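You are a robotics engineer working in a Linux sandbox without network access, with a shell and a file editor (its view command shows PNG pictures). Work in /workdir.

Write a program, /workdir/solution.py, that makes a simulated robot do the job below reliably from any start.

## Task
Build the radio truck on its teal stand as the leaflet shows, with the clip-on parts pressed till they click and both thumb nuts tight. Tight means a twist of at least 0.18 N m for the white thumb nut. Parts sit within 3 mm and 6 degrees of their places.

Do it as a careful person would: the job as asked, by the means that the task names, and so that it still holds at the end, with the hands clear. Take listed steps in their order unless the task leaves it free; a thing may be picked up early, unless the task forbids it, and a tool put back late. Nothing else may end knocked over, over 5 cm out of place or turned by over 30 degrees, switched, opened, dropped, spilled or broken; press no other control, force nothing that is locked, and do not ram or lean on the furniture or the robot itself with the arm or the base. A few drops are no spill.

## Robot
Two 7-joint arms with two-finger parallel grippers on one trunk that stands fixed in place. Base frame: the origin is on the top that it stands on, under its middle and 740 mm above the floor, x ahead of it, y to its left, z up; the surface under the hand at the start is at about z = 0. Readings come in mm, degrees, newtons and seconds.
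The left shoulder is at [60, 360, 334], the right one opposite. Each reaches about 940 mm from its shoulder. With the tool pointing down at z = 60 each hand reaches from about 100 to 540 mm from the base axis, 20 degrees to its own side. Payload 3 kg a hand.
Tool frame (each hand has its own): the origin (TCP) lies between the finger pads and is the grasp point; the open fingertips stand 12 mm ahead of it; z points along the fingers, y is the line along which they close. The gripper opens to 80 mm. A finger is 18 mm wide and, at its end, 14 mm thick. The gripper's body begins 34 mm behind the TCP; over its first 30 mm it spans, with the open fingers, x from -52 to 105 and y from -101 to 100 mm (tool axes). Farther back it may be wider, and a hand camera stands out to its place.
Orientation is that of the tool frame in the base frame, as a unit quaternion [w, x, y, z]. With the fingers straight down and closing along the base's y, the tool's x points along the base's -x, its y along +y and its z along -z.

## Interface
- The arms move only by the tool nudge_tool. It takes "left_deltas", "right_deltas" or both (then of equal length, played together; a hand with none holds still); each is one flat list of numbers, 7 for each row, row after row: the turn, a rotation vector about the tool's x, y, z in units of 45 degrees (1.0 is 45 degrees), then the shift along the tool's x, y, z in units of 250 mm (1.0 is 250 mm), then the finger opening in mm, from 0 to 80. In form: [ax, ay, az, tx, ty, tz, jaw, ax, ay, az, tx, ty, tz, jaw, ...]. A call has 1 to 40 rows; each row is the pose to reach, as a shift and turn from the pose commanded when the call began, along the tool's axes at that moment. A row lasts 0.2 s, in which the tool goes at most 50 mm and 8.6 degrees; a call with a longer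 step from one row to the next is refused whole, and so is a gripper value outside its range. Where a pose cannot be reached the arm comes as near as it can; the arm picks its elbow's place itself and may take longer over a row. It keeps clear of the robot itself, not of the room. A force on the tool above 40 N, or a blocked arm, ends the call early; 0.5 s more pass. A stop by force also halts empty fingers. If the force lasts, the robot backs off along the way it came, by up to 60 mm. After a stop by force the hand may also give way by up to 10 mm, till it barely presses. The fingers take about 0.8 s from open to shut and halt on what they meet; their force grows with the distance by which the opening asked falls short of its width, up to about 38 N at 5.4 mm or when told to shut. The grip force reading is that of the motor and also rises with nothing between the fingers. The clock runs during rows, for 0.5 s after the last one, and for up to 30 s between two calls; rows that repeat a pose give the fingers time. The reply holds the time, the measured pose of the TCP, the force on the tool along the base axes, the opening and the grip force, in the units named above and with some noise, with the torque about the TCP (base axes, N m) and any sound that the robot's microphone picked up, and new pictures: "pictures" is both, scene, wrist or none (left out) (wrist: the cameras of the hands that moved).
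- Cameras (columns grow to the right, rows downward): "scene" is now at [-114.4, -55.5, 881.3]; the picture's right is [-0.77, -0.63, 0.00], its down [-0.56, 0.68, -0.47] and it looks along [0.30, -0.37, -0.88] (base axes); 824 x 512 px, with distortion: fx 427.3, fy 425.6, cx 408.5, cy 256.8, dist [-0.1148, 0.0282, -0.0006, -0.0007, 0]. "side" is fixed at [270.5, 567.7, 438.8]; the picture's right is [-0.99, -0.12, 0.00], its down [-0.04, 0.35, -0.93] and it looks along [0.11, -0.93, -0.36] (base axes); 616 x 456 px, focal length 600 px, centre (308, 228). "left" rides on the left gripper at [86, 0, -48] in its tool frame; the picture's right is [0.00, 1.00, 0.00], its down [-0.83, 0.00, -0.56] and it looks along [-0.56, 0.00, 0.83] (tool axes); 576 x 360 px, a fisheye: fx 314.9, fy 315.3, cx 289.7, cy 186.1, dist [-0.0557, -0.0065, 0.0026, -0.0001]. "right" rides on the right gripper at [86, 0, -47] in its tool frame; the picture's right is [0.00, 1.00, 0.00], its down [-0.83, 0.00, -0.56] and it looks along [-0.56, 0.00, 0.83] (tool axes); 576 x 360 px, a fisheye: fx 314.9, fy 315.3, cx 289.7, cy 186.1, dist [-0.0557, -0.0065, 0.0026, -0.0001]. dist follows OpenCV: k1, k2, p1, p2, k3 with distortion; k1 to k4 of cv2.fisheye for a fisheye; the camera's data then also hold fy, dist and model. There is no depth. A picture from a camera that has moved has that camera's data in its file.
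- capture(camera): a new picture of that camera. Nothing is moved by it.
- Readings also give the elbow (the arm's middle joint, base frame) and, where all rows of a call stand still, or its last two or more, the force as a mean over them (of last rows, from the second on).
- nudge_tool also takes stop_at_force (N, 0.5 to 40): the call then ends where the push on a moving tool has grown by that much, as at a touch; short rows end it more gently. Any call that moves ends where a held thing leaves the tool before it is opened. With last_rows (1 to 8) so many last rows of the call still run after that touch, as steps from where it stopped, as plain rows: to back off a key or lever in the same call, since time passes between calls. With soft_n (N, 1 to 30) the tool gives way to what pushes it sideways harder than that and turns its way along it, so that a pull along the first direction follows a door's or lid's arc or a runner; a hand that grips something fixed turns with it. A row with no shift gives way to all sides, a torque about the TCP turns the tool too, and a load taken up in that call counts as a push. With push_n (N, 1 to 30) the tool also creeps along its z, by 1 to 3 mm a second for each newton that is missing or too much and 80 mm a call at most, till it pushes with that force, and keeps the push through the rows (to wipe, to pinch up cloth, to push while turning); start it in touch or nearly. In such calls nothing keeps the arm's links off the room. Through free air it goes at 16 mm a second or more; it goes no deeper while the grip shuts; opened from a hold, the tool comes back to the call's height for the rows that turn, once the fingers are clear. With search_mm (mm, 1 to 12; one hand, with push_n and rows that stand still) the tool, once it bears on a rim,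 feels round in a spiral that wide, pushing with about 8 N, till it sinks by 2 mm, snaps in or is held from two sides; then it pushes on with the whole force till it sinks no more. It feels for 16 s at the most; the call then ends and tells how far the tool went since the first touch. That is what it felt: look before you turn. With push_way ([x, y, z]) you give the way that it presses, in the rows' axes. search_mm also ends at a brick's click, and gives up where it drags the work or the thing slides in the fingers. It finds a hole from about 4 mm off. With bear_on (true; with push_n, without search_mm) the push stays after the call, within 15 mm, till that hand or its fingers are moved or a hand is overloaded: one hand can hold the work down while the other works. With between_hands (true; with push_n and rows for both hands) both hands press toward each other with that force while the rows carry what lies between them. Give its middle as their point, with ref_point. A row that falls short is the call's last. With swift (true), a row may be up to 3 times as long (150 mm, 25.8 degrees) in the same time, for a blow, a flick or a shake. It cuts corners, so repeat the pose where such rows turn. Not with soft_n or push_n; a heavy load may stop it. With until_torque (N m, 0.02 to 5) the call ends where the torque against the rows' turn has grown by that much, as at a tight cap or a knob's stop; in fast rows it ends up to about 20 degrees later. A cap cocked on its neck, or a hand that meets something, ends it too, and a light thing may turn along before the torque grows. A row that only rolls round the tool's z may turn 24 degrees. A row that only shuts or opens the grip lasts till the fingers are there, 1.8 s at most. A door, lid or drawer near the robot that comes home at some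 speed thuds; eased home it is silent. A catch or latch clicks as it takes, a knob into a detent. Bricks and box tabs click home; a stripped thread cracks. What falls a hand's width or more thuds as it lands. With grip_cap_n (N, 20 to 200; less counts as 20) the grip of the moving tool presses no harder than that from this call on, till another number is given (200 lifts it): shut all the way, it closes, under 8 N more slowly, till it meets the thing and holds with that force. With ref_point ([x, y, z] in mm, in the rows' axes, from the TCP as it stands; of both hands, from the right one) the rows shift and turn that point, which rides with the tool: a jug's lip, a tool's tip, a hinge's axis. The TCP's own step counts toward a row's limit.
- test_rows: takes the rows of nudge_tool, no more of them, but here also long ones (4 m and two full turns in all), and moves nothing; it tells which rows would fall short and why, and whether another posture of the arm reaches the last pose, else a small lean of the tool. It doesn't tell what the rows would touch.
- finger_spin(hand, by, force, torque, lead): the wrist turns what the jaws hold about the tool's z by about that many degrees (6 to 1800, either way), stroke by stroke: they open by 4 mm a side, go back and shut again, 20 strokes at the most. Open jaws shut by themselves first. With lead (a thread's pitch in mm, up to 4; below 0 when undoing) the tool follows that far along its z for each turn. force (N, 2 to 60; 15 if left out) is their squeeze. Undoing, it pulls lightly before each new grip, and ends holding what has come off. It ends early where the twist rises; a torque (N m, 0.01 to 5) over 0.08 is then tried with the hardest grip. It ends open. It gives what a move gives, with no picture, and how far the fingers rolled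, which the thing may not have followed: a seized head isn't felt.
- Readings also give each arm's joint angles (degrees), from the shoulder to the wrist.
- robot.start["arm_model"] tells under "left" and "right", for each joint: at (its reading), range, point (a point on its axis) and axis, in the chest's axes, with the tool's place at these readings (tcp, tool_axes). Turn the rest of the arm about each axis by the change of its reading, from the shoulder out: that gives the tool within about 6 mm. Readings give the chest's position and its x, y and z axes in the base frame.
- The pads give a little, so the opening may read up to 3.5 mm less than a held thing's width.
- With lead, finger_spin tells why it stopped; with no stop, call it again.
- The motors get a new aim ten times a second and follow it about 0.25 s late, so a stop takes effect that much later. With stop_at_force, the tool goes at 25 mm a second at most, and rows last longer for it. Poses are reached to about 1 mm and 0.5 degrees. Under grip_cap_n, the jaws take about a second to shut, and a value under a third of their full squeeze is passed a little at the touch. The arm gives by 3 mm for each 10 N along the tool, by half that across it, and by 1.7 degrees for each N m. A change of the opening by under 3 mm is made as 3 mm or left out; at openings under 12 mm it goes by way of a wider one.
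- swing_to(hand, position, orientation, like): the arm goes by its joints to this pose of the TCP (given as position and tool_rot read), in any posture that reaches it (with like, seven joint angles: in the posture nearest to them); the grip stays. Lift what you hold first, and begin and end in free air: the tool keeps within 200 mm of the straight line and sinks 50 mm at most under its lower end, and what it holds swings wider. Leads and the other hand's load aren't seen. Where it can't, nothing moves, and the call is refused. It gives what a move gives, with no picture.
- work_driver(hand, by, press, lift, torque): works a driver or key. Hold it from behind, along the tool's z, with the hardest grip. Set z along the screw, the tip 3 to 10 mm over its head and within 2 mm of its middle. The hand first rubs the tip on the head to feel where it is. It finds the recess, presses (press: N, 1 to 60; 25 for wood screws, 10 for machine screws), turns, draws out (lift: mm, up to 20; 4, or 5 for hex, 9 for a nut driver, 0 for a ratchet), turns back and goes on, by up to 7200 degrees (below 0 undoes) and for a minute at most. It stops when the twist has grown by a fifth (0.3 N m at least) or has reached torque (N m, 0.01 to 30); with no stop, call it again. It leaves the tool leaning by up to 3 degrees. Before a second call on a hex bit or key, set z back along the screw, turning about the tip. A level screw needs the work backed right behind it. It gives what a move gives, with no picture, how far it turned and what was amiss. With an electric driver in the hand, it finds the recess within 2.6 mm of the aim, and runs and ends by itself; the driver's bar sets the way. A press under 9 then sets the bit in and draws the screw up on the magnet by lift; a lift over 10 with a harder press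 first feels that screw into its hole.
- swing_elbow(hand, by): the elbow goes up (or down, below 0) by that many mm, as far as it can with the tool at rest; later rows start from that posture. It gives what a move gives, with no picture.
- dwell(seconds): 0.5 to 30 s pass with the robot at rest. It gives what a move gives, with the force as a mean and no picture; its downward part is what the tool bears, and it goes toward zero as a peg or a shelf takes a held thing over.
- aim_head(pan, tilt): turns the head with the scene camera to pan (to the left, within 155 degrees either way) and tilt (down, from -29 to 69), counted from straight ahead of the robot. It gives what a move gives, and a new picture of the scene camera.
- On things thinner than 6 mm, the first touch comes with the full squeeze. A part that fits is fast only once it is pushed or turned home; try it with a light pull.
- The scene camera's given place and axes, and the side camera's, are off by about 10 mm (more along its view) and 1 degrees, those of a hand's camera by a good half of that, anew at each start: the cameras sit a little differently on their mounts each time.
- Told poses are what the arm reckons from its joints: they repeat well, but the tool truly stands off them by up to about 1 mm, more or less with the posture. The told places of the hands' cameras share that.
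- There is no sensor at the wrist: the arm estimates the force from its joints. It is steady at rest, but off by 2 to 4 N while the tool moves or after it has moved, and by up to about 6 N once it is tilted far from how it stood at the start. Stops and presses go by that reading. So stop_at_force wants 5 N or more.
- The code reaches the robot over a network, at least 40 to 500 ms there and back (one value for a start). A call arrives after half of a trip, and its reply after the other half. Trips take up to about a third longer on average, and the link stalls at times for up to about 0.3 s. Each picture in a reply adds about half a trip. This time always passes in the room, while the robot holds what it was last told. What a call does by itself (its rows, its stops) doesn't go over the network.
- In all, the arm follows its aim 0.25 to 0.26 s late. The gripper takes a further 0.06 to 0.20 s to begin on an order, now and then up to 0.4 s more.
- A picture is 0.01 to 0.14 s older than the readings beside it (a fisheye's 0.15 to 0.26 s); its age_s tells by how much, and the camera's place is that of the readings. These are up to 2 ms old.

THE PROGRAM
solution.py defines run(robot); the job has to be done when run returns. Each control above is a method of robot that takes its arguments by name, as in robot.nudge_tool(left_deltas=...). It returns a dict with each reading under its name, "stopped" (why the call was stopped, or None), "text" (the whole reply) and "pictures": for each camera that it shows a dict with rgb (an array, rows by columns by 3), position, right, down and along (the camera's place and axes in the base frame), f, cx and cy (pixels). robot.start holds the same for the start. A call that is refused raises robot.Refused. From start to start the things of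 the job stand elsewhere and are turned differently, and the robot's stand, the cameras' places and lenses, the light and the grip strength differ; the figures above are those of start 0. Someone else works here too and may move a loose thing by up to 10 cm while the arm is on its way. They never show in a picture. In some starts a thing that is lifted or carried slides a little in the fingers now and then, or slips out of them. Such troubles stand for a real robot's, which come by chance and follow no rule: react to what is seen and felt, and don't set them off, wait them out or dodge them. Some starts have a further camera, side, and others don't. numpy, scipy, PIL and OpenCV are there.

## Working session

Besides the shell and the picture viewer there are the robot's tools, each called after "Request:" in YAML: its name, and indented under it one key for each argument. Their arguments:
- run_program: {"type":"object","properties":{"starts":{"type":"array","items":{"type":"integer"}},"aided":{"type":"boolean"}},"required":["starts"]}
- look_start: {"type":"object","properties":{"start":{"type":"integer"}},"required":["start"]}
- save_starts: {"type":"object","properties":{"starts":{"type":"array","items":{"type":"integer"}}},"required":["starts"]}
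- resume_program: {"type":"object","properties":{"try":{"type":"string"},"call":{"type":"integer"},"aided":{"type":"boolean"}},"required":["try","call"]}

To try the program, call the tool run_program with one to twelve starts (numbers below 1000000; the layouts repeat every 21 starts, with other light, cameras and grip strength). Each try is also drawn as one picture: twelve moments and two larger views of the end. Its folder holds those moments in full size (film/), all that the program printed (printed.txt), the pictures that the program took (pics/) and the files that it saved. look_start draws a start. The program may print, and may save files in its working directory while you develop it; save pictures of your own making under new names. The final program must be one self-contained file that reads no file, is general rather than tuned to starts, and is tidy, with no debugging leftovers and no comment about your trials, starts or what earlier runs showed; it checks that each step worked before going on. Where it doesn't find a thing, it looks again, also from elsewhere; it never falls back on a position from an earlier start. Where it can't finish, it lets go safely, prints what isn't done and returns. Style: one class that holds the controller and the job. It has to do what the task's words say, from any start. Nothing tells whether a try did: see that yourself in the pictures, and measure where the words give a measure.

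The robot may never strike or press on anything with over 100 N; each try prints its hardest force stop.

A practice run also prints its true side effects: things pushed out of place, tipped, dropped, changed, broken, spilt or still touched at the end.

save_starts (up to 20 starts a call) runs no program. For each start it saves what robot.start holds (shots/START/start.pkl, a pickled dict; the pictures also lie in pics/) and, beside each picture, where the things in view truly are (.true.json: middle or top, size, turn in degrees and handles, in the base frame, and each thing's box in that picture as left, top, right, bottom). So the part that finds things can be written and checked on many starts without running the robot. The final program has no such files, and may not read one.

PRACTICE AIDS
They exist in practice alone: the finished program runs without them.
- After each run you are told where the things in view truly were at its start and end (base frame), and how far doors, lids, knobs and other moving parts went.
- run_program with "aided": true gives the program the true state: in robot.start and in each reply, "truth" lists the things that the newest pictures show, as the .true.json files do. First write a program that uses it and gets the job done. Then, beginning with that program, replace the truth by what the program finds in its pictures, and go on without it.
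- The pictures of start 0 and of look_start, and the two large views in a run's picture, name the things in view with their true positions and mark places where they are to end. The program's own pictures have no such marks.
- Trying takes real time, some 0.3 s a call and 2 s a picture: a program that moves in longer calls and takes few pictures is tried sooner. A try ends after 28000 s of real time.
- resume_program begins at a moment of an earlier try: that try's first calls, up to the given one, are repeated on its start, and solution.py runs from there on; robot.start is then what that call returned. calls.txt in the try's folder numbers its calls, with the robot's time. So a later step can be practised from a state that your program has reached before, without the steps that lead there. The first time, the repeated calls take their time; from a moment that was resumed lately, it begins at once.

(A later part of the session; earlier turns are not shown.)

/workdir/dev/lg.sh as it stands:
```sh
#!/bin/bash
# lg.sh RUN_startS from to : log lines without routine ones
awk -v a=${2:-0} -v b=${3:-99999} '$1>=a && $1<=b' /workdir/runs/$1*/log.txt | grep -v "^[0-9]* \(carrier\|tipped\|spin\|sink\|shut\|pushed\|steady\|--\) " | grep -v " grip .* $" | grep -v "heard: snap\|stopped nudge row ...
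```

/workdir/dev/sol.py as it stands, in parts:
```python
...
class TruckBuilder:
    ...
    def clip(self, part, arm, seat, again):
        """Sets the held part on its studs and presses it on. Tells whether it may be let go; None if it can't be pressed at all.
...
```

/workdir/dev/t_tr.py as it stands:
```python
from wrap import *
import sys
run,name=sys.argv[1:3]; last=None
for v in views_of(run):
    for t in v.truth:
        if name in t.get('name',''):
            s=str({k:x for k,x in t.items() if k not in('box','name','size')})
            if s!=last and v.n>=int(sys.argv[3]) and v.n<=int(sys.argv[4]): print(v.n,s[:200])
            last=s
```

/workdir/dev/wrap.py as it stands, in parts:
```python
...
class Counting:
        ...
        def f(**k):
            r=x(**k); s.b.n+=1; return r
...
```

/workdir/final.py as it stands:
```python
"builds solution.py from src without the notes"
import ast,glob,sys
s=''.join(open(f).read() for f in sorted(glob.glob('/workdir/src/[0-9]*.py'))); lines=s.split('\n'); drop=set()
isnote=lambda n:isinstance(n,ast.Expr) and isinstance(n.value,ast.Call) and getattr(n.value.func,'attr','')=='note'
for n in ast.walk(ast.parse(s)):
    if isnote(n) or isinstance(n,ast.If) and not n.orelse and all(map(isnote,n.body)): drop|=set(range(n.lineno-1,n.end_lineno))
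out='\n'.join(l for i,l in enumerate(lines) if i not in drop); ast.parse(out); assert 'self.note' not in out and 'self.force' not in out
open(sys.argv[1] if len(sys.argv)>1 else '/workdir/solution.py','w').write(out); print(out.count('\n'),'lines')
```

```bash
cd /workdir/dev; W=130 ./lg.sh 076_start136 926 | grep -v "same\|clear\|pecks" | head -40; awk '$1>=386 && $1<=409' ../runs/076_start136/log.txt | cut -c1-140; grep -h "inspect battery" ../runs/07[2-6]*/log.txt | cut -c1-80 | awk '$4>1.5'; tail -12 ../runs/076_start136/printed.txt | cut -c1-300; ../py t_tr.py 076_start136 battery 380 1300 | cut -c1-100 | awk 'NR%12==1' | head -20
```

```text
926 found nut 1.65 [16.7 -253.6 7.1] [-0.0 -0.0 1.0]
926 seek nut 5 []
926 shift nut left 3.08
929   short left [44.2 -215.7 136.3] [28.9 24.4 3.4] 13.89 [69 21 23 127 129 17 14] [(row 6: the arm would meet the robot's body; 
930   short left [44.5 -215.5 136.4] [29.2 24.6 3.5] 14.05 [69 21 23 127 129 17 14] [(row 1: the arm would meet the robot's body; 
931   short left [44.5 -215.5 136.3] [29.2 24.6 3.4] 14.05 [69 21 23 127 129 17 14] [(row 1: the arm would meet the robot's body; 
931 shift nut left 4.53
941 drag nut [146.82 39.34] [0.9 1.5 6.4]
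942 dragged [146.8 39.3 0.0] [-1.1 1.3 -1.3]
963 found nut 1.65 [36.8 -249.0 7.1] [-0.0 -0.0 1.0]
963 seek nut 8 []
963 shift nut right 3.06
973 drag nut [76.21 44.00] [-1.1 3.3 2.6]
974 dragged [76.2 44.0 -0.0] [-4.6 0.7 7.8]
1003 found nut 1.62 [107.5 -208.8 6.6] [0.0 -0.0 1.0]
1003 seek nut 10 []
1003 shift nut left 2.00 0.33 [190.00 -202.88]
1023 == nut left 0.33 [0 0 15 0 0 180] 8.00 4.00 [0 0]
1067 == roll bar right 3.85 [10 0 33 73 0 164] 8.00 4.00 [48 48]
1095 == seat left 0.19 [0 0 15 0 0 0] 8.00 4.00 [0 0]
1122 == exhaust left 2.70 [10 0 19 85 0 159] 8.00 4.00 [33 56]
1127 place exhaust 0.49 [0.1 -0.0 0.0 0.0 -0.0 -0.0] 2
1150 == aerial left 1.95 [8 0 19 0 32 0] 8.00 4.00 [32 32]
1177 == cab right 0.82 [0 0 43 0 0 180] 8.00 4.00 [0 0]
1215 == beacon right 0.55 [3 0 16 0 -8 0] 8.00 4.00 [8 7]
1238 == beacon right 0.67 [0 0 15 0 0 180] 8.00 4.00 [0 0]
386 -- battery 1 552s
386 == battery left 1.30 [-16 0 20 -13 0 180] 8.00 4.00 [7 7]
388 place battery 0.75 [0.1 0.0 -0.1 -0.0 0.0 0.0] 6
390 place battery 0.71 [-0.0 -0.1 -0.0 0.0 0.0 -0.3] 7
392 shut 26.10 26.20 35.70 [-0.1 -0.6 -0.4 -0.0 0.0 0.1]
398 SLID [0.0 1.7 -3.0]
398 same battery 1 
398 carrier [-1.6 1.5 -0.1 -0.0 -0.0 -0.0] 0.42 175
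400 carrier [-1.9 1.6 -0.4 -0.0 -0.0 -0.1] 0.41 325
402 carrier [-2.0 1.6 -0.5 -0.0 -0.0 -0.1] 0.41 460
404 sink [0.3 -0.7 -0.1] [1.3 0.3 1.1]
405 sink [-0.2 -0.1 -0.0] [1.4 0.3 1.4]
406 clear 0 0 [-3.9 inf -3.6 inf -3.6 inf -3.2 inf -3.2 inf]
409 carrier [-1.9 1.7 -0.2 -0.0 -0.0 -0.1] 0.39 293
409 inspect battery 0.98 0.90 [0.4 0.1 0.7 0.3 0.6 -0.0]
409 -- receiver 1 573s
409 shift receiver right 1.85 0.38 [280.00 247.12]
786 inspect battery 9.09 0.84 [0.8 0.8 1.3 0.2 -23.5 -0.7]
566 inspect battery 1.54 0.99 [0.0 0.2 -0.6 0.4 2.3 -0.5]
511 inspect battery 2.23 0.98 [0.1 -0.2 -1.5 0.1 1.9 -0.2]
330 inspect battery 8.89 0.87 [-1.9 -0.4 1.1 0.1 24.0 -0.1]
538 inspect battery 2.07 0.78 [-1.1 0.3 1.9 -0.1 0.4 -0.3]
474 inspect battery 1.60 0.97 [-1.1 0.7 0.5 0.3 2.6 0.4]
286 inspect battery 8.74 0.74 [7.4 -0.2 0.7 0.1 11.9 -0.2]
294 inspect battery 2.83 0.73 [3.8 0.8 0.2 0.8 -0.6 -178.9]
481 inspect battery 2.78 0.80 [3.9 -0.2 1.3 -2.1 0.4 179.9]
589 inspect battery 2.21 0.82 [0.3 0.0 2.0 0.5 0.2 -0.5]
649 inspect battery 1.63 0.76 [-1.4 -0.4 1.2 0.4 0.8 -0.0]
339 inspect battery 1.85 0.90 [-1.7 0.1 0.3 -0.0 -0.1 0.6]
535 inspect battery 1.89 0.94 [-1.9 -0.1 1.1 -0.4 1.6 -0.1]
642 inspect battery 2.77 0.81 [-0.2 0.4 2.6 0.5 0.0 -0.4]
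531 inspect battery 1.58 0.96 [-1.0 -0.2 1.0 -0.1 1.4 -0.3]
The truck is built.
calls 1265 2351 s cpu 786 MB 614
393 {'centre': [476.0, 32.0, 9.0], 'yaw': 40.0, 'tilt': 0, 'foot_top_z': [0.0, 17.0]}
1100 {'centre': [326.0, 11.0, 51.0], 'yaw': 90.0, 'tilt': 0, 'foot_top_z': [42.0, 59.0]}
```

```bash
cd /workdir; cat dev/inline.sh; dev/inline.sh; ./py final.py /tmp/final.py; ./py dev/lint.py /tmp/final.py | head; ./py -c "
import ast;ast.parse(open('solution.py').read());print(len(open('solution.py').read().splitlines()))"
```

```text
#!/bin/bash
# solution.py = sources + logging wrapper in one file
cd /workdir; ./build.sh; { cat dev/sol.py; grep -v "^from sol import\|shots/0/start.pkl" dev/wrap.py; echo "run=runner(lambda b: b.build())"; } > solution.py
2738 lines
class TruckBuilder
unused method __init__
unused fn run
unused var plan_drag {'fine'}
unread fields []
long Counter({120: 109, 130: 35, 140: 2}) 147
nodoc ['shift', 'untwist', 'turn', 'apply', 'unit', 'box', 'slab', 'rod', 'peg', 'disc', 'thinned_points', 'stud', 'sockets', 'stand_solids', 'chassis_solids', 'body_solids', 'axle_solids', 'spins', 'flipped', 'socket_marks', 'patch', 'smoothed', 'bent', 'rays', 'on_level', 'in_picture', 'sample', 'field_of', 'head_ray', 'hues', 'likeness', 'hues_at', 'merit_of', 'footprint', 'make_chain', 'tool_of', 'ball_centres', 'thinned', 'rests_firmly', 'run', 'merits', 'misfit', 'ring', '__init__', 'make_arm', 'tool', 'joints', 'other', 'set_jaw', 'look', 'hover_beside', 'park', 'best_postures', 'set_stand', 'table_cells', 'open_table', 'seat_frame', 'let_go', 'far_post', 'plan_thumbing', 'build', 'measure', 'clear', 'onward']
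274 # Where the polished exhaust mirrors the lights when it lies; its outline is faint, for there it mirrors the table.
303 # Parts that look much the same when turned over or round: that turn, and the marks that tell the two ways apart.
304 # A mark has points on it, points beside it, and their least difference in red over green, blue over green and brightness.
2865
```

Request:
run_program:
  starts: [135,137,126,128,129,140]
  aided: false

```text
start 135: the program ran to its end; ended at 2157 s after 928 calls; force stops 0; side effects: none; picture: runs/077_start135/film.png
truly, at the start (base frame, mm): truck chassis middle [205.0, -317.0, 33.0], turned -81.0 degrees; truck battery middle [422.0, 42.0, 9.0], turned 133.0 degrees; plain axle middle [120.0, 11.0, 27.0], turned -172.0 degrees; geared axle middle [316.0, 190.0, 27.0], turned 17.0 degrees; truck body middle [332.0, -323.0, 18.0], turned -91.0 degrees; spare wheel middle [221.0, 82.0, 9.0], turned -166.0 degrees; truck motor middle [594.0, 245.0, 10.0], turned 128.0 degrees; radio receiver middle [274.0, -85.0, 8.0], turned 102.0 degrees; truck bumper middle [467.0, -75.0, 7.0], turned -156.0 degrees; bull bar middle [154.0, -87.0, 13.0], turned -103.0 degrees; white thumb nut middle [23.0, -123.0, 7.0], turned 175.0 degrees; white thumb nut middle [487.0, -196.0, 7.0], turned -96.0 degrees; truck seat middle [429.0, -167.0, 17.0], turned -172.0 degrees; roll bar middle [421.0, 314.0, 6.0], turned -158.0 degrees; truck aerial middle [477.0, 157.0, 46.0], turned -107.0 degrees; exhaust stack middle [126.0, -139.0, 7.0], turned -6.0 degrees
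truly, at the end (base frame, mm): truck chassis middle [325.0, 0.0, 67.0], turned -90.0 degrees; truck battery middle [324.0, 10.0, 51.0], turned -90.0 degrees; plain axle middle [325.0, -72.0, 53.0], turned -90.0 degrees; geared axle middle [325.0, 72.0, 53.0], turned -90.0 degrees; truck body middle [324.0, 1.0, 74.0], turned -90.0 degrees; spare wheel middle [325.0, 89.0, 79.0], turned -151.0 degrees; truck motor middle [327.0, 58.0, 52.0], turned -90.0 degrees; radio receiver middle [325.0, -37.0, 50.0], turned 90.0 degrees; truck bumper middle [324.0, 115.0, 49.0], turned -90.0 degrees; bull bar middle [325.0, -114.0, 62.0], turned -90.0 degrees; white thumb nut middle [324.0, 90.0, 95.0], turned -35.0 degrees; white thumb nut middle [325.0, -90.0, 95.0], turned -170.0 degrees; truck seat middle [324.0, 11.0, 91.0], turned -90.0 degrees; roll bar middle [324.0, 48.0, 100.0], turned 90.0 degrees; truck aerial middle [340.0, -53.0, 134.0], turned 164.0 degrees; exhaust stack middle [308.0, -53.0, 109.0], turned -61.0 degrees
The truck is built.
calls 927 1443 s cpu 246 MB 568

start 137: the program ran to its end; ended at 2292 s after 986 calls; force stops 0; side effects: none; picture: runs/077_start137/film.png
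truly, at the start (base frame, mm): truck chassis middle [224.0, -277.0, 33.0], turned -93.0 degrees; truck battery middle [404.0, 222.0, 9.0], turned 9.0 degrees; plain axle middle [250.0, 128.0, 27.0], turned -9.0 degrees; geared axle middle [241.0, 248.0, 27.0], turned -73.0 degrees; truck body middle [316.0, -307.0, 18.0], turned -86.0 degrees; spare wheel middle [485.0, 300.0, 9.0], turned 122.0 degrees; truck motor middle [365.0, 122.0, 10.0], turned -172.0 degrees; radio receiver middle [399.0, 56.0, 8.0], turned -30.0 degrees; truck bumper middle [453.0, -15.0, 7.0], turned 108.0 degrees; bull bar middle [582.0, -306.0, 13.0], turned -31.0 degrees; white thumb nut middle [121.0, -62.0, 7.0], turned 167.0 degrees; white thumb nut middle [132.0, -3.0, 7.0], turned -129.0 degrees; truck seat middle [353.0, -477.0, 17.0], turned 121.0 degrees; roll bar middle [221.0, -20.0, 6.0], turned 172.0 degrees; truck aerial middle [493.0, 156.0, 46.0], turned -96.0 degrees; exhaust stack middle [324.0, 272.0, 7.0], turned -89.0 degrees
truly, at the end (base frame, mm): truck chassis middle [325.0, 0.0, 67.0], turned -90.0 degrees; truck battery middle [325.0, 10.0, 51.0], turned 90.0 degrees; plain axle middle [325.0, -72.0, 53.0], turned 90.0 degrees; geared axle middle [325.0, 71.0, 53.0], turned -90.0 degrees; truck body middle [325.0, 0.0, 74.0], turned -90.0 degrees; spare wheel middle [326.0, 89.0, 79.0], turned 121.0 degrees; truck motor middle [328.0, 57.0, 52.0], turned -90.0 degrees; radio receiver middle [325.0, -37.0, 50.0], turned -90.0 degrees; truck bumper middle [325.0, 114.0, 49.0], turned -89.0 degrees; bull bar middle [326.0, -115.0, 62.0], turned -90.0 degrees; white thumb nut middle [325.0, -90.0, 95.0], turned -2.0 degrees; white thumb nut middle [325.0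, 90.0, 95.0], turned 50.0 degrees; truck seat middle [325.0, 10.0, 91.0], turned -90.0 degrees; roll bar middle [326.0, 47.0, 100.0], turned 90.0 degrees; truck aerial middle [341.0, -54.0, 134.0], turned 145.0 degrees; exhaust stack middle [309.0, -54.0, 109.0], turned -61.0 degrees
The truck is built.
calls 986 1554 s cpu 277 MB 609

start 126: the program ran to its end; ended at 3107 s after 1266 calls; force stops 0; side effects: none; picture: runs/077_start126/film.png
truly, at the start (base frame, mm): truck chassis middle [148.0, -654.0, 33.0], turned 62.0 degrees; truck battery middle [476.0, -225.0, 9.0], turned 69.0 degrees; plain axle middle [259.0, -236.0, 28.0], turned 0.0 degrees; geared axle middle [355.0, -148.0, 27.0], turned -10.0 degrees; truck body middle [342.0, -565.0, 18.0], turned -103.0 degrees; spare wheel middle [494.0, 17.0, 9.0], turned 78.0 degrees; truck motor middle [412.0, -339.0, 10.0], turned 166.0 degrees; radio receiver middle [279.0, -414.0, 8.0], turned -80.0 degrees; truck bumper middle [398.0, -400.0, 7.0], turned 92.0 degrees; bull bar middle [620.0, -656.0, 13.0], turned -31.0 degrees; white thumb nut middle [200.0, -397.0, 7.0], turned 59.0 degrees; white thumb nut middle [465.0, -383.0, 7.0], turned -6.0 degrees; truck seat middle [534.0, -621.0, 17.0], turned -95.0 degrees; roll bar middle [397.0, -16.0, 6.0], turned -97.0 degrees; truck aerial middle [433.0, -158.0, 46.0], turned -67.0 degrees; exhaust stack middle [230.0, -150.0, 7.0], turned 173.0 degrees
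truly, at the end (base frame, mm): truck chassis middle [325.0, -300.0, 67.0], turned -90.0 degrees; truck battery middle [324.0, -289.0, 51.0], turned -90.0 degrees; plain axle middle [324.0, -371.0, 53.0], turned 90.0 degrees; geared axle middle [324.0, -228.0, 53.0], turned -90.0 degrees; truck body middle [325.0, -298.0, 74.0], turned -91.0 degrees; spare wheel middle [325.0, -211.0, 79.0], turned 15.0 degrees; truck motor middle [328.0, -242.0, 52.0], turned -90.0 degrees; radio receiver middle [325.0, -337.0, 50.0], turned -90.0 degrees; truck bumper middle [325.0, -185.0, 49.0], turned -90.0 degrees; bull bar middle [324.0, -414.0, 62.0], turned -90.0 degrees; white thumb nut middle [325.0, -390.0, 95.0], turned 113.0 degrees; white thumb nut middle [325.0, -210.0, 95.0], turned 131.0 degrees; truck seat middle [325.0, -288.0, 91.0], turned -91.0 degrees; roll bar middle [325.0, -251.0, 100.0], turned 89.0 degrees; truck aerial middle [340.0, -352.0, 134.0], turned -125.0 degrees; exhaust stack middle [308.0, -352.0, 109.0], turned -46.0 degrees
The chassis slipped out of the fingers.
The truck is built.
calls 1261 1968 s cpu 380 MB 616

start 128: the program ran to its end; ended at 2374 s after 1060 calls; force stops 0; side effects: none; picture: runs/077_start128/film.png
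truly, at the start (base frame, mm): truck chassis middle [126.0, -189.0, 33.0], turned 5.0 degrees; truck battery middle [526.0, -225.0, 9.0], turned 148.0 degrees; plain axle middle [311.0, 117.0, 28.0], turned -99.0 degrees; geared axle middle [242.0, 260.0, 27.0], turned 122.0 degrees; truck body middle [424.0, -343.0, 18.0], turned 0.0 degrees; spare wheel middle [465.0, 85.0, 9.0], turned 72.0 degrees; truck motor middle [427.0, -35.0, 10.0], turned 27.0 degrees; radio receiver middle [398.0, -188.0, 8.0], turned -156.0 degrees; truck bumper middle [458.0, -137.0, 7.0], turned 147.0 degrees; bull bar middle [457.0, -266.0, 13.0], turned -177.0 degrees; white thumb nut middle [461.0, 17.0, 7.0], turned -81.0 degrees; white thumb nut middle [193.0, -30.0, 7.0], turned 180.0 degrees; truck seat middle [332.0, -238.0, 17.0], turned 17.0 degrees; roll bar middle [449.0, 278.0, 6.0], turned -80.0 degrees; truck aerial middle [363.0, 211.0, 46.0], turned -54.0 degrees; exhaust stack middle [276.0, -9.0, 7.0], turned 168.0 degrees
truly, at the end (base frame, mm): truck chassis middle [325.0, 0.0, 67.0], turned -90.0 degrees; truck battery middle [325.0, 10.0, 51.0], turned 90.0 degrees; plain axle middle [324.0, -72.0, 53.0], turned 89.0 degrees; geared axle middle [326.0, 71.0, 53.0], turned -90.0 degrees; truck body middle [324.0, 1.0, 74.0], turned -90.0 degrees; spare wheel middle [325.0, 89.0, 79.0], turned -107.0 degrees; truck motor middle [328.0, 57.0, 52.0], turned -90.0 degrees; radio receiver middle [325.0, -37.0, 50.0], turned -90.0 degrees; truck bumper middle [325.0, 114.0, 49.0], turned -90.0 degrees; bull bar middle [324.0, -115.0, 62.0], turned -90.0 degrees; white thumb nut middle [325.0, 90.0, 95.0], turned 24.0 degrees; white thumb nut middle [324.0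, -90.0, 95.0], turned -46.0 degrees; truck seat middle [324.0, 11.0, 91.0], turned -90.0 degrees; roll bar middle [324.0, 48.0, 100.0], turned 90.0 degrees; truck aerial middle [341.0, -53.0, 134.0], turned -113.0 degrees; exhaust stack middle [309.0, -53.0, 109.0], turned 175.0 degrees
The truck is built.
calls 1060 1647 s cpu 268 MB 572

start 129: the program ran to its end; ended at 2992 s after 1210 calls; force stops 0; side effects: none; picture: runs/077_start129/film.png
truly, at the start (base frame, mm): truck chassis middle [255.0, -206.0, 33.0], turned 89.0 degrees; truck battery middle [454.0, -134.0, 9.0], turned 172.0 degrees; plain axle middle [510.0, 281.0, 27.0], turned 166.0 degrees; geared axle middle [220.0, 255.0, 27.0], turned 111.0 degrees; truck body middle [352.0, -249.0, 18.0], turned -96.0 degrees; spare wheel middle [393.0, 221.0, 9.0], turned 73.0 degrees; truck motor middle [87.0, 35.0, 10.0], turned -165.0 degrees; radio receiver middle [471.0, 98.0, 8.0], turned -148.0 degrees; truck bumper middle [488.0, -226.0, 7.0], turned 163.0 degrees; bull bar middle [422.0, -440.0, 13.0], turned 18.0 degrees; white thumb nut middle [113.0, -71.0, 7.0], turned -133.0 degrees; white thumb nut middle [388.0, 154.0, 7.0], turned 152.0 degrees; truck seat middle [339.0, -95.0, 17.0], turned 25.0 degrees; roll bar middle [452.0, -49.0, 6.0], turned -119.0 degrees; truck aerial middle [359.0, 88.0, 46.0], turned -95.0 degrees; exhaust stack middle [112.0, -168.0, 7.0], turned -55.0 degrees
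truly, at the end (base frame, mm): truck chassis middle [325.0, 0.0, 67.0], turned -91.0 degrees; truck battery middle [325.0, 10.0, 51.0], turned 89.0 degrees; plain axle middle [325.0, -72.0, 53.0], turned 89.0 degrees; geared axle middle [326.0, 72.0, 53.0], turned -90.0 degrees; truck body middle [325.0, 1.0, 74.0], turned -91.0 degrees; spare wheel middle [326.0, 89.0, 79.0], turned 13.0 degrees; truck motor middle [329.0, 57.0, 52.0], turned -91.0 degrees; radio receiver middle [325.0, -37.0, 50.0], turned -91.0 degrees; truck bumper middle [326.0, 114.0, 49.0], turned -91.0 degrees; bull bar middle [324.0, -115.0, 62.0], turned -90.0 degrees; white thumb nut middle [324.0, -90.0, 95.0], turned 163.0 degrees; white thumb nut middle [326.0, 90.0, 95.0], turned -6.0 degrees; truck seat middle [325.0, 11.0, 91.0], turned -91.0 degrees; roll bar middle [326.0, 48.0, 100.0], turned 90.0 degrees; truck aerial middle [340.0, -53.0, 134.0], turned -80.0 degrees; exhaust stack middle [308.0, -53.0, 109.0], turned -72.0 degrees
The truck is built.
calls 1209 2098 s cpu 317 MB 556

start 140: the program ran to its end; ended at 2307 s after 1016 calls; force stops 0; side effects: none; picture: runs/077_start140/film.png
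truly, at the start (base frame, mm): truck chassis middle [207.0, -367.0, 33.0], turned -89.0 degrees; truck battery middle [230.0, 4.0, 9.0], turned -120.0 degrees; plain axle middle [152.0, 147.0, 27.0], turned -75.0 degrees; geared axle middle [227.0, 248.0, 27.0], turned -103.0 degrees; truck body middle [351.0, -433.0, 18.0], turned 92.0 degrees; spare wheel middle [454.0, -148.0, 9.0], turned -150.0 degrees; truck motor middle [165.0, -3.0, 10.0], turned -135.0 degrees; radio receiver middle [473.0, 67.0, 8.0], turned 91.0 degrees; truck bumper middle [385.0, 130.0, 7.0], turned -21.0 degrees; bull bar middle [119.0, -156.0, 13.0], turned -68.0 degrees; white thumb nut middle [137.0, 64.0, 7.0], turned -40.0 degrees; white thumb nut middle [468.0, -24.0, 7.0], turned -145.0 degrees; truck seat middle [445.0, -262.0, 17.0], turned 69.0 degrees; roll bar middle [464.0, 195.0, 6.0], turned -109.0 degrees; truck aerial middle [496.0, 127.0, 46.0], turned -104.0 degrees; exhaust stack middle [310.0, 60.0, 7.0], turned 175.0 degrees
truly, at the end (base frame, mm): truck chassis middle [325.0, -50.0, 67.0], turned -90.0 degrees; truck battery middle [325.0, -40.0, 51.0], turned -90.0 degrees; plain axle middle [324.0, -122.0, 53.0], turned -91.0 degrees; geared axle middle [326.0, 22.0, 53.0], turned -90.0 degrees; truck body middle [325.0, -49.0, 74.0], turned -90.0 degrees; spare wheel middle [325.0, 39.0, 79.0], turned -30.0 degrees; truck motor middle [328.0, 7.0, 52.0], turned -90.0 degrees; radio receiver middle [325.0, -87.0, 50.0], turned -90.0 degrees; truck bumper middle [325.0, 64.0, 49.0], turned -90.0 degrees; bull bar middle [325.0, -165.0, 62.0], turned -90.0 degrees; white thumb nut middle [325.0, 40.0, 95.0], turned -176.0 degrees; white thumb nut middle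 [325.0, -140.0, 95.0], turned -105.0 degrees; truck seat middle [325.0, -39.0, 91.0], turned -90.0 degrees; roll bar middle [325.0, -2.0, 100.0], turned 91.0 degrees; truck aerial middle [341.0, -103.0, 134.0], turned 136.0 degrees; exhaust stack middle [309.0, -103.0, 109.0], turned -35.0 degrees
The truck is built.
calls 1012 1594 s cpu 245 MB 569
```

```bash
cd /workdir; cat dev/ends.py; ./py dev/ends.py 077; for s in 135 137 126 128 129 140; do echo "=== $s"; W=130 dev/lg.sh 077_start$s | grep -v "same\|clear\| == \|mount\|gears\| shift " | awk '!($2=="pecks" && NF<9)' | head -40; done
```

```text
"ends.py RUN : the lower part of each try's picture (the large end views), tiled"
import sys,glob,cv2,numpy as np
ims=[]
for f in sorted(glob.glob(f'/workdir/runs/{sys.argv[1]}*/film.png'))[int(sys.argv[2]) if len(sys.argv)>2 else 0:][:6]:
    im=cv2.imread(f)[600:].copy(); cv2.putText(im,f.split('/')[-2],(5,390),0,0.8,(0,255,255),2); ims.append(cv2.resize(im,None,fx=0.78,fy=0.78,interpolation=cv2.INTER_AREA))
ims+=[ims[0]*0]*(len(ims)%2)
cv2.imwrite('/workdir/m1.png',np.vstack([np.hstack(ims[i:i+2]) for i in range(0,len(ims),2)]))
=== 135
116 place bull bar 0.12 [-0.0 6.4 -4.9 -3.0 0.0 0.0] 1
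143 review exhaust 0.50
143 found bull bar 0.62 [187.3 -140.8 12.2] [1.0 -0.0 -0.0]
143 seek bull bar 12 []
266 thumb motor left 0.99 [6.5 1.0 32.8 -0.0 -9.0 0.0]
462   refused swing_to right
727 pecks [3.8 4.4 1.9] at [0.8 0.5 -3.1]
807 pecks [3.8 4.1 3.9 1.2] at [1.2 -0.1 -0.0]
919 pecks [4.2 4.2 4.2 1.7] at [1.4 -0.8 -0.2]
=== 137
291 pecks [3.3 3.7 3.5 0.9] at [1.3 -0.8 0.3]
666 pecks [2.9 2.9 2.7 3.1 3.1 3.0 0.4] at [-1.3 -0.8 -0.0]
688 put back
697   short right [306.9 -396.2 147.9] [-0.8 1.2 -0.6] 35.19 [-64 -53 75 168 -132 -19 -10] [(row 5: the arm would meet the robot's
698   short right [306.6 -396.7 147.7] [-1.1 0.7 -0.8] 28.09 [-64 -54 74 169 -128 -20 -7] [(row 2: the arm would meet the robot's 
709   short right [535.5 -267.7 421.8] [5.8 18.9 12.2] 8.35 [-72 -72 57 136 -108 -32 120] [(row 11: joint 6, 7 at its end (1 is at
748 place exhaust 0.25 [0.0 0.6 5.6 -5.8 0.0 -0.0] 6
772 seek exhaust 11 [exhaust]
830 found exhaust 0.64 [323.2 271.6 7.2] [1.0 -0.0 -0.0]
830 seek exhaust 26 []
837 place exhaust 0.39 [0.2 -0.2 -0.2 -0.4 0.0 -0.0] 7
854 pecks [4.2 3.7 4.1 1.3] at [1.6 -0.3 -0.3]
949 pecks [3.3 3.8 2.9 3.9 3.1 3.8 1.2] at [-0.0 -1.5 -0.0]
=== 126
178   stopped nudge row 4 (right hand): the arm was blocked (arm near the robot's body) [0.7 1.4 -0.9]
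191   refused swing_to right
339   refused swing_to right
344   refused swing_to right
374 put back
376   refused swing_to right
378   short right [615.0 -225.1 445.0] [1.6 2.4 -2.8] 0.23 [20 -10 -18 141 -48 -23 -76] []
379   refused swing_to right
384   SLIP  []
415 review exhaust 0.48
415 found chassis 0.70 [205.6 -702.1 25.8] [0.0 1.0 0.0]
415 seek chassis 14 []
462 found chassis 0.66 [176.7 -663.0 31.6] [0.0 0.0 1.0]
462 seek chassis 14 []
543 thumb motor left 1.08 [6.5 1.0 32.8 -0.0 -9.0 0.0]
701   short right [440.1 -692.0 47.6] [1.0 -0.1 3.9] 0.51 [-60 26 13 141 -31 2 -171] []
706 put back
912 draw out [-6.00 0.00]
1094 place exhaust 0.49 [-0.0 2.9 0.2 4.0 -0.0 -0.0] 1
1096 place exhaust 0.47 [0.0 -5.0 -0.2 -3.8 -0.0 0.0] 2
1113 pecks [2.6 3.5 3.5 0.9] at [1.7 -0.3 -0.2]
1219 SLID [0.3 1.4 0.0]
=== 128
113 place cab 0.12 [-4.0 1.2 0.0 -0.0 -0.0 -3.0] 1
142 review exhaust 0.34
142 found cab 0.95 [300.1 -183.7 25.3] [0.0 0.0 1.0]
142 seek cab 13 []
166 place exhaust 0.38 [-0.1 -0.1 -0.0 -0.2 -0.0 0.0] 6
171 drag exhaust [-117.78 -68.00] [-0.9 -0.8 6.1]
172 dragged [-117.8 -68.0 0.0] [-1.6 1.1 -2.1]
199 review bull bar 0.41
199 found exhaust 0.50 [258.2 -24.4 6.9] [1.0 -0.0 -0.0]
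199 seek exhaust 11 []
203 place exhaust 0.43 [0.1 0.0 -0.1 0.1 0.0 0.0] 6
277 thumb motor left 1.00 [6.5 1.0 32.8 0.0 -9.0 0.0]
497 pecks [4.1 4.0 3.9 3.8 3.8 3.9 3.9 4.8 4.9 6.0 5.7 5.9 5.4 4.6 4.4] at [1.3 2.5 0.0]
517 pecks [2.4 2.4 2.5 0.7] at [1.8 -0.7 -0.1]
537 pecks [1.9 1.8 2.3 0.4] at [1.5 -1.2 -0.2]
546 put back
557 replan [19.61 179.77]
560 place bull bar 0.46 [-0.1 0.6 0.0 0.3 -0.0 0.0] 2
562 place bull bar 0.36 [0.2 -0.7 0.6 -0.9 0.0 0.0] 3
584 found bull bar 0.78 [493.8 -249.0 5.4] [0.8 -0.0 -0.5]
584 seek bull bar 10 []
625 found bull bar 0.67 [474.5 -248.7 19.1] [0.0 -0.0 1.0]
625 seek bull bar 12 []
804   short left [326.4 -91.5 110.4] [0.9 -1.9 2.7] 0.20 [60 18 0 133 0 29 -135] []
915 place exhaust 0.47 [-0.0 0.0 1.0 -0.8 -0.0 0.0] 1
=== 129
193 place chassis 0.50 [-0.9 -0.4 -0.4 -0.1 0.2 0.0] 7
273 thumb motor left 1.00 [6.5 1.0 32.8 -0.0 -9.0 -0.0]
438   refused swing_to left
444 place bumper 0.45 [1.9 0.1 -0.1 0.0 -0.0 -0.4] 2
518 pecks [4.0 3.8 4.0 4.0 4.0 3.6 3.5 3.5 3.5 3.8 3.9 3.4 3.3 3.6 3.5 3.8 3.8 3.5 3.1 3.3 3.5] at [0.3 0.4 0.1]
554 pecks [2.9 3.2 3.3 3.0 2.8 3.1 3.2 3.0 3.1 3.2 2.9 2.9 2.3 2.6 2.7 3.3 3.3 2.8 2.3 2.3 2.4] at [-0.4 0.0 0.1]
590 pecks [2.7 2.7 2.9 2.2 2.6 2.9 2.6 2.2 2.8 3.0 3.0 2.2 1.9 2.4 2.4 3.0 3.2 2.6 2.0 2.1 2.5] at [0.1 0.3 0.0]
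599 put back
669 pecks [2.6 2.6 4.2 3.6 4.2 4.2 4.2 3.7 3.8 4.1 4.0 3.7 3.9 3.7 3.9 3.8 3.9 4.0 4.0 3.9 1.3] at [2.8 2.2 0.0]
705 pecks [3.9 4.1 4.2 4.0 3.8 3.9 3.9 3.1 4.2 4.2 4.0 4.1 3.9 3.0 3.7 4.2 4.2 4.0 3.8 1.5] at [3.1 1.6 0.1]
733 pecks [3.8 4.0 4.0 3.7 3.8 4.2 3.9 2.9 4.1 4.0 4.1 3.7 2.8] at [3.0 0.1 0.1]
742 put back
794 inspect battery 9.16 0.74 [1.5 0.3 1.3 0.1 -24.0 -0.5]
1019 pecks [2.6 2.6 2.7 2.7 2.8 2.8 2.8 2.8 2.8 2.1] at [0.8 0.0 -0.1]
1076 place exhaust 0.30 [-0.0 -0.1 -0.4 0.2 0.0 0.0] 2
=== 140
127 place exhaust 0.39 [-0.0 -0.0 0.3 -0.4 -0.0 -0.0] 6
147 place bumper 0.28 [-2.1 -4.7 -0.0 0.1 1.4 -179.2] 1
169 found bumper 0.77 [335.7 155.5 6.0] [-0.0 0.0 1.0]
169 seek bumper 10 []
225 place motor 0.44 [0.2 -0.2 0.2 0.0 0.0 0.3] 7
244 thumb motor left 1.09 [5.6 4.3 32.8 2.4 -8.8 29.9]
378   refused swing_to left
405   short left [121.5 -142.1 185.7] [6.0 2.5 -0.7] 3.52 [67 10 16 128 0 52 -162] [(row 6: the arm would meet the other arm; shor
406   short left [121.8 -141.9 185.7] [6.3 2.7 -0.7] 3.77 [67 10 16 128 0 52 -162] [(row 1: the arm would meet the other arm; shor
407   short left [121.8 -142.0 185.7] [6.3 2.6 -0.7] 3.77 [67 10 16 128 0 52 -162] [(row 1: the arm would meet the other arm; shor
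419   refused swing_to left
456 pecks [3.1 3.2 4.1 3.4 2.0] at [0.1 0.1 0.3]
483 pecks [2.4 2.2 3.2 2.6 2.3 3.0 3.4 3.1 3.4 3.8 2.0] at [-0.2 1.7 0.2]
521 pecks [2.2 3.2 2.1 3.0 3.0 3.2 1.8 2.9 3.4 2.2 3.4 2.1 3.0 2.7 2.7 2.9 3.3 2.8 2.8 2.9 3.0 3.0] at [0.3 0.4 0.1]
530 put back
543 place bull bar 0.43 [0.2 -2.8 10.0 -4.6 -0.1 -0.0] 1
566 found bull bar 0.71 [203.0 160.0 5.4] [0.8 -0.0 -0.5]
566 seek bull bar 10 []
577   refused swing_to right
605 found bull bar 0.59 [189.7 151.8 19.7] [-0.0 -0.0 1.0]
605 seek bull bar 10 []
616   refused swing_to right
884 place exhaust 0.43 [-0.0 -0.1 -0.3 -0.3 -0.0 0.0] 2
```

View /workdir/m1.png

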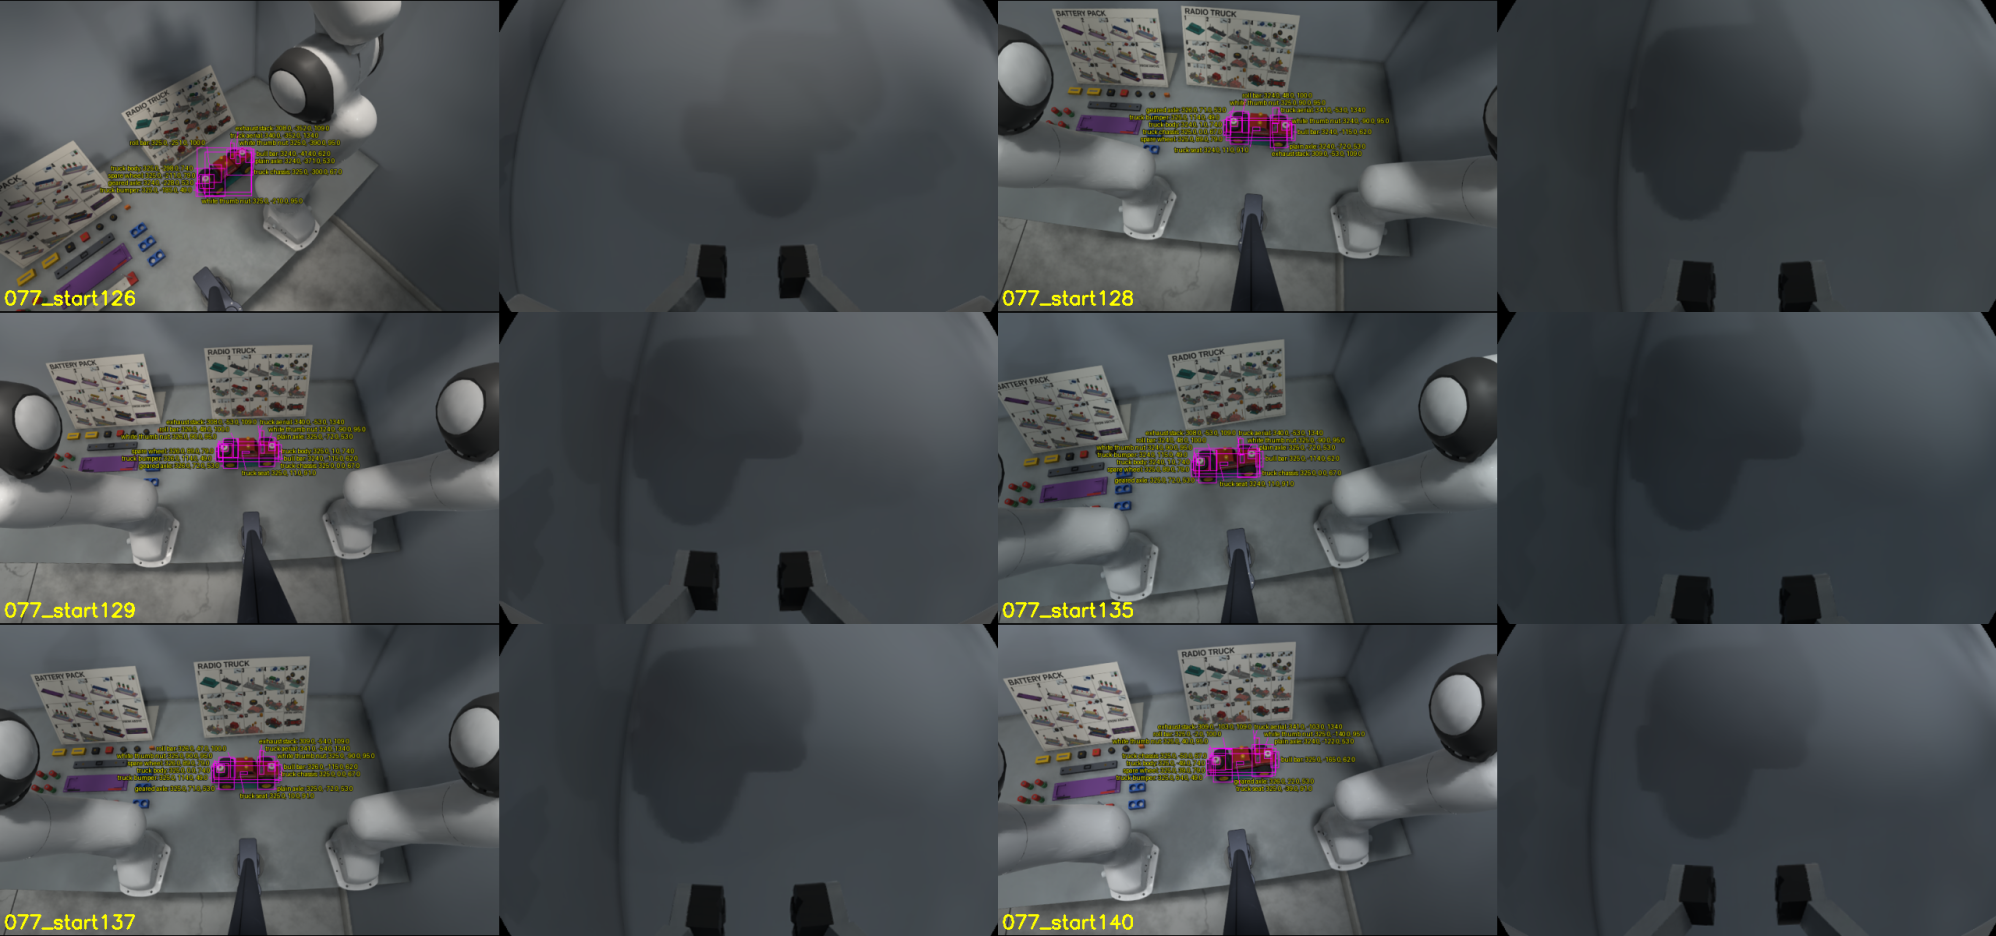

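```bash
cd /workdir; ls runs/077_start135/film | tail -4; cat > dev/zoom.py <<'EOF'
"zoom.py RUN : the program's last close picture and the truck in the last film frame, for each try"
import sys,glob,cv2,numpy as np
ims=[]
for d in sorted(glob.glob(f'/workdir/runs/{sys.argv[1]}*')):
    im=cv2.imread(sorted(glob.glob(d+'/film/*.png'))[-1]); f=im.astype(float)+3
    red=((f[...,2]>2.0*f[...,1])&(f[...,2]>60)).astype(np.float32)
    y,x=np.unravel_index(cv2.GaussianBlur(red,(0,0),12).argmax(),red.shape)
    c=cv2.getRectSubPix(im,(150,120),(float(x),float(y)))
    c=np.clip(255*(c/np.percentile(c,99.5))**0.75,0,255).astype(np.uint8)
    c=cv2.resize(c,None,fx=3.2,fy=3.2,interpolation=cv2.INTER_CUBIC); cv2.putText(c,d.split('/')[-1],(5,20),0,0.6,(0,255,255),2); ims.append(c)
C=3 if len(ims)<=6 else 4
ims+=[ims[0]*0]*(-len(ims)%C)
cv2.imwrite('/workdir/m1.png',np.vstack([np.hstack(ims[i:i+C]) for i in range(0,len(ims),C)]))
EOF
./py dev/zoom.py 077; for x in "128 466 660" "129 472 790" "140 420 650"; do set -- $x; echo == $1; awk -v a=$2 -v b=$3 '$1>=a && $1<=b' runs/077_start$1/log.txt | grep "bull bar\|pushed\|pecks\|shut\|heard\|SLID" | grep -v " -- \|same" | cut -c1-110; done
```

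```text
08_1100s.png
09_1432s.png
10_1807s.png
11_2157s.png
== 128
466 shut 57.20 57.20 35.00 [-0.0 -0.2 -0.4 -0.0 -0.1 -0.3]
497 pecks [4.1 4.0 3.9 3.8 3.8 3.9 3.9 4.8 4.9 6.0 5.7 5.9 5.4 4.6 4.4] at [1.3 2.5 0.0]
498 pushed [0.0 0.0 1.4] 19.10 [0.4 0.4 0.3] 8.30
499 pushed [-0.2 -0.3 -0.6] 23.20 [0.5 0.4 0.2] 23.90
500 pushed [-0.1 -0.7 -2.2] 24.90 [0.5 0.4 0.2] 31.10
517 pecks [2.4 2.4 2.5 0.7] at [1.8 -0.7 -0.1]
518 pushed [0.1 0.0 -0.4] 11.00 [-0.1 0.2 0.2] 11.20
519 pushed [0.1 0.0 -0.5] 22.20 [0.0 0.2 0.1] 25.10
520 pushed [0.3 -0.3 -1.0] 31.30 [0.1 0.2 0.1] 33.40
537 pecks [1.9 1.8 2.3 0.4] at [1.5 -1.2 -0.2]
538 pushed [0.4 -0.3 -0.8] 7.80 [0.8 -0.4 0.3] 16.80
539 pushed [0.4 -0.3 -0.5] 23.10 [0.9 -0.4 0.2] 27.80
555 == bull bar right 4.09 [19 0 29 62 0 169] 8.00 4.00 [49 40]
557 place bull bar 0.56 [-0.1 1.0 38.9 -179.8 0.0 -0.3] 1
557 shift bull bar right 0.23 3.31 [490.00 -266.92]
560 place bull bar 0.46 [-0.1 0.6 0.0 0.3 -0.0 0.0] 2
562 place bull bar 0.36 [0.2 -0.7 0.6 -0.9 0.0 0.0] 3
584 found bull bar 0.78 [493.8 -249.0 5.4] [0.8 -0.0 -0.5]
584 seek bull bar 10 []
584 shift bull bar right 5.43 1.16 [475.00 -252.47]
588 place bull bar 0.56 [-0.6 -0.1 0.4 -0.1 0.1 0.0] 6
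590 shut 57.20 57.20 35.30 [0.0 0.3 0.3 0.2 -0.2 -0.1]
625 found bull bar 0.67 [474.5 -248.7 19.1] [0.0 -0.0 1.0]
625 seek bull bar 12 []
625 == bull bar right 1.13 [13 0 16 0 16 0] 8.00 4.00 [15 16]
627 place bull bar 0.63 [0.1 -0.0 0.0 0.0 -0.1 -0.1] 6
629 place bull bar 0.58 [0.0 -0.0 0.1 0.1 -0.1 -0.2] 7
631 shut 57.20 57.20 35.10 [0.1 0.0 -0.0 -0.2 0.2 -0.0]
648 pecks [1.59] at [-0.1 -0.3 -0.1]
649 pushed [0.3 0.4 -0.2] 13.40 [1.0 -0.3 0.3] 14.10
650    heard: snap
650 pushed [0.2 0.5 -1.4] 24.90 [1.1 -0.4 0.2] 25.70
== 129
473 == bull bar right 3.24 [19 0 29 62 0 169] 8.00 4.00 [49 40]
477 place bull bar 0.72 [0.0 -0.1 0.0 0.3 0.0 -0.0] 6
479 place bull bar 1.10 [-0.1 0.6 -0.1 0.1 0.0 -0.0] 7
481 shut 37.20 39.20 35.20 [-0.4 0.2 0.0 -0.4 0.1 -0.0]
518 pecks [4.0 3.8 4.0 4.0 4.0 3.6 3.5 3.5 3.5 3.8 3.9 3.4 3.3 3.6 3.5 3.8 3.8 3.5 3.1 3.3 3.5] at [0.3 0.4 0.
519 pushed [0.3 0.0 0.1] 9.90 [0.6 0.3 0.6] 11.00
520 pushed [0.4 -0.6 -0.7] 21.20 [0.7 0.3 0.5] 24.80
554 pecks [2.9 3.2 3.3 3.0 2.8 3.1 3.2 3.0 3.1 3.2 2.9 2.9 2.3 2.6 2.7 3.3 3.3 2.8 2.3 2.3 2.4] at [-0.4 0.0 0
555 pushed [0.0 0.0 0.3] 13.50 [0.1 0.2 0.4] 11.20
556 pushed [0.1 -0.2 -0.1] 24.00 [0.2 0.2 0.4] 25.00
590 pecks [2.7 2.7 2.9 2.2 2.6 2.9 2.6 2.2 2.8 3.0 3.0 2.2 1.9 2.4 2.4 3.0 3.2 2.6 2.0 2.1 2.5] at [0.1 0.3 0.
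591 pushed [0.1 0.0 0.0] 9.20 [0.1 -0.9 0.3] 14.00
592 pushed [0.2 -0.4 -0.5] 21.00 [0.2 -0.9 0.2] 27.80
608 shift bull bar right 0.90 3.51 [471.16 -396.05]
611 place bull bar 0.93 [0.0 -0.6 3.4 -1.3 -0.0 -0.0] 1
613 place bull bar 0.94 [-0.4 -1.3 -0.1 0.1 -0.0 0.1] 2
615 shut 37.60 37.80 35.20 [-0.1 -0.1 0.0 0.1 0.1 0.2]
625 == bull bar right 3.51 [16 0 30 0 56 0] 8.00 4.00 [33 56]
628 place bull bar 0.72 [0.1 2.5 0.5 1.6 -0.0 -0.0] 1
630 place bull bar 0.68 [-0.5 -0.0 0.8 0.1 -0.3 -0.1] 2
632 shut 37.60 39.20 35.40 [-0.2 0.4 0.3 0.1 -0.2 -0.2]
669 pecks [2.6 2.6 4.2 3.6 4.2 4.2 4.2 3.7 3.8 4.1 4.0 3.7 3.9 3.7 3.9 3.8 3.9 4.0 4.0 3.9 1.3] at [2.8 2.2 0.
670 pushed [0.0 0.0 -0.2] 6.70 [-0.1 0.1 0.8] 12.00
671 pushed [0.2 -0.1 -0.5] 18.10 [-0.1 0.1 0.7] 25.80
672 pushed [0.1 -0.4 -0.6] 25.70 [-0.1 0.1 0.7] 34.10
705 pecks [3.9 4.1 4.2 4.0 3.8 3.9 3.9 3.1 4.2 4.2 4.0 4.1 3.9 3.0 3.7 4.2 4.2 4.0 3.8 1.5] at [3.1 1.6 0.1]
706 pushed [0.1 0.0 -0.8] 5.20 [0.3 -0.1 0.5] 14.20
707 pushed [0.3 -0.2 -0.7] 17.80 [0.3 -0.2 0.5] 28.00
733 pecks [3.8 4.0 4.0 3.7 3.8 4.2 3.9 2.9 4.1 4.0 4.1 3.7 2.8] at [3.0 0.1 0.1]
734 pushed [0.3 0.2 -0.8] 2.90 [0.1 -0.4 0.4] 14.80
735 pushed [0.3 -0.4 -2.0] 13.40 [0.3 -0.4 0.4] 28.80
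751 == bull bar right 5.59 [16 0 30 0 56 0] 8.00 4.00 [34 56]
753 place bull bar 0.78 [-0.1 0.7 1.4 -0.9 0.1 -0.0] 1
755 place bull bar 0.67 [-0.3 -1.6 0.3 0.7 -0.2 0.0] 2
757 shut 37.20 39.20 35.00 [0.1 0.1 0.2 -0.1 -0.1 0.0]
774 pecks [1.93] at [-0.1 -0.0 -0.2]
775 pushed [0.1 0.0 -0.1] 6.10 [0.2 -0.3 0.7] 14.90
776    heard: snap
776 pushed [0.6 -0.4 -1.6] 15.30 [0.2 -0.3 0.6] 28.40
== 140
427 == bull bar right 2.34 [13 0 10 73 0 164] 8.00 4.00 [41 48]
432 place bull bar 0.66 [-0.1 -0.5 1.5 1.0 0.1 -0.0] 1
434 place bull bar 0.55 [-0.0 -1.4 1.1 -3.9 0.1 -0.0] 2
436 shut 57.40 57.20 29.00 [0.4 -0.3 -0.4 0.3 -0.0 -0.1]
456 pecks [3.1 3.2 4.1 3.4 2.0] at [0.1 0.1 0.3]
457 pushed [0.1 0.0 0.2] 11.50 [0.1 0.0 0.2] 11.50
458 pushed [0.3 0.3 -0.6] 21.50 [0.1 0.0 0.1] 25.00
459 pushed [0.3 0.4 -0.8] 29.20 [0.1 0.0 0.1] 33.10
483 pecks [2.4 2.2 3.2 2.6 2.3 3.0 3.4 3.1 3.4 3.8 2.0] at [-0.2 1.7 0.2]
484 pushed [-0.2 -0.1 -0.9] 9.80 [-0.0 -0.1 0.2] 11.60
485 pushed [-0.2 -0.1 -0.5] 25.10 [0.1 -0.1 0.1] 24.90
486 pushed [-0.2 -0.1 -0.5] 32.50 [0.1 -0.1 0.1] 32.90
521 pecks [2.2 3.2 2.1 3.0 3.0 3.2 1.8 2.9 3.4 2.2 3.4 2.1 3.0 2.7 2.7 2.9 3.3 2.8 2.8 2.9 3.0 3.0] at [0.3 0.
522 pushed [0.1 0.1 0.5] 11.80 [0.2 -0.2 0.2] 12.80
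523 pushed [0.1 0.0 -0.5] 19.30 [0.2 -0.2 0.1] 26.30
538 == bull bar right 2.74 [16 0 11 0 56 0] 8.00 4.00 [33 56]
543 place bull bar 0.43 [0.2 -2.8 10.0 -4.6 -0.1 -0.0] 1
566 found bull bar 0.71 [203.0 160.0 5.4] [0.8 -0.0 -0.5]
566 seek bull bar 10 []
566 shift bull bar right 5.47 1.42 [186.19 150.27]
571 place bull bar 0.72 [-0.2 0.4 0.3 0.2 -0.1 -0.1] 6
573 shut 57.40 57.20 29.20 [0.0 -0.5 0.2 -0.0 0.1 0.2]
605 found bull bar 0.59 [189.7 151.8 19.7] [-0.0 -0.0 1.0]
605 seek bull bar 10 []
605 == bull bar right 1.37 [8 0 15 0 16 0] 8.00 4.00 [16 16]
609 place bull bar 0.58 [0.1 -0.4 0.2 -0.0 -0.1 -0.2] 6
611 place bull bar 0.57 [-0.0 0.8 0.0 0.1 0.0 -0.1] 7
613 shut 57.30 57.20 29.40 [0.1 -0.3 -0.3 -0.2 0.0 0.0]
631 pecks [1.52] at [0.2 0.3 0.0]
632 pushed [0.1 0.1 -0.3] 15.10 [0.1 -0.4 0.2] 10.90
633    heard: snap
633 pushed [-0.5 -0.4 -1.5] 36.10 [0.3 -0.5 0.2] 24.50
```

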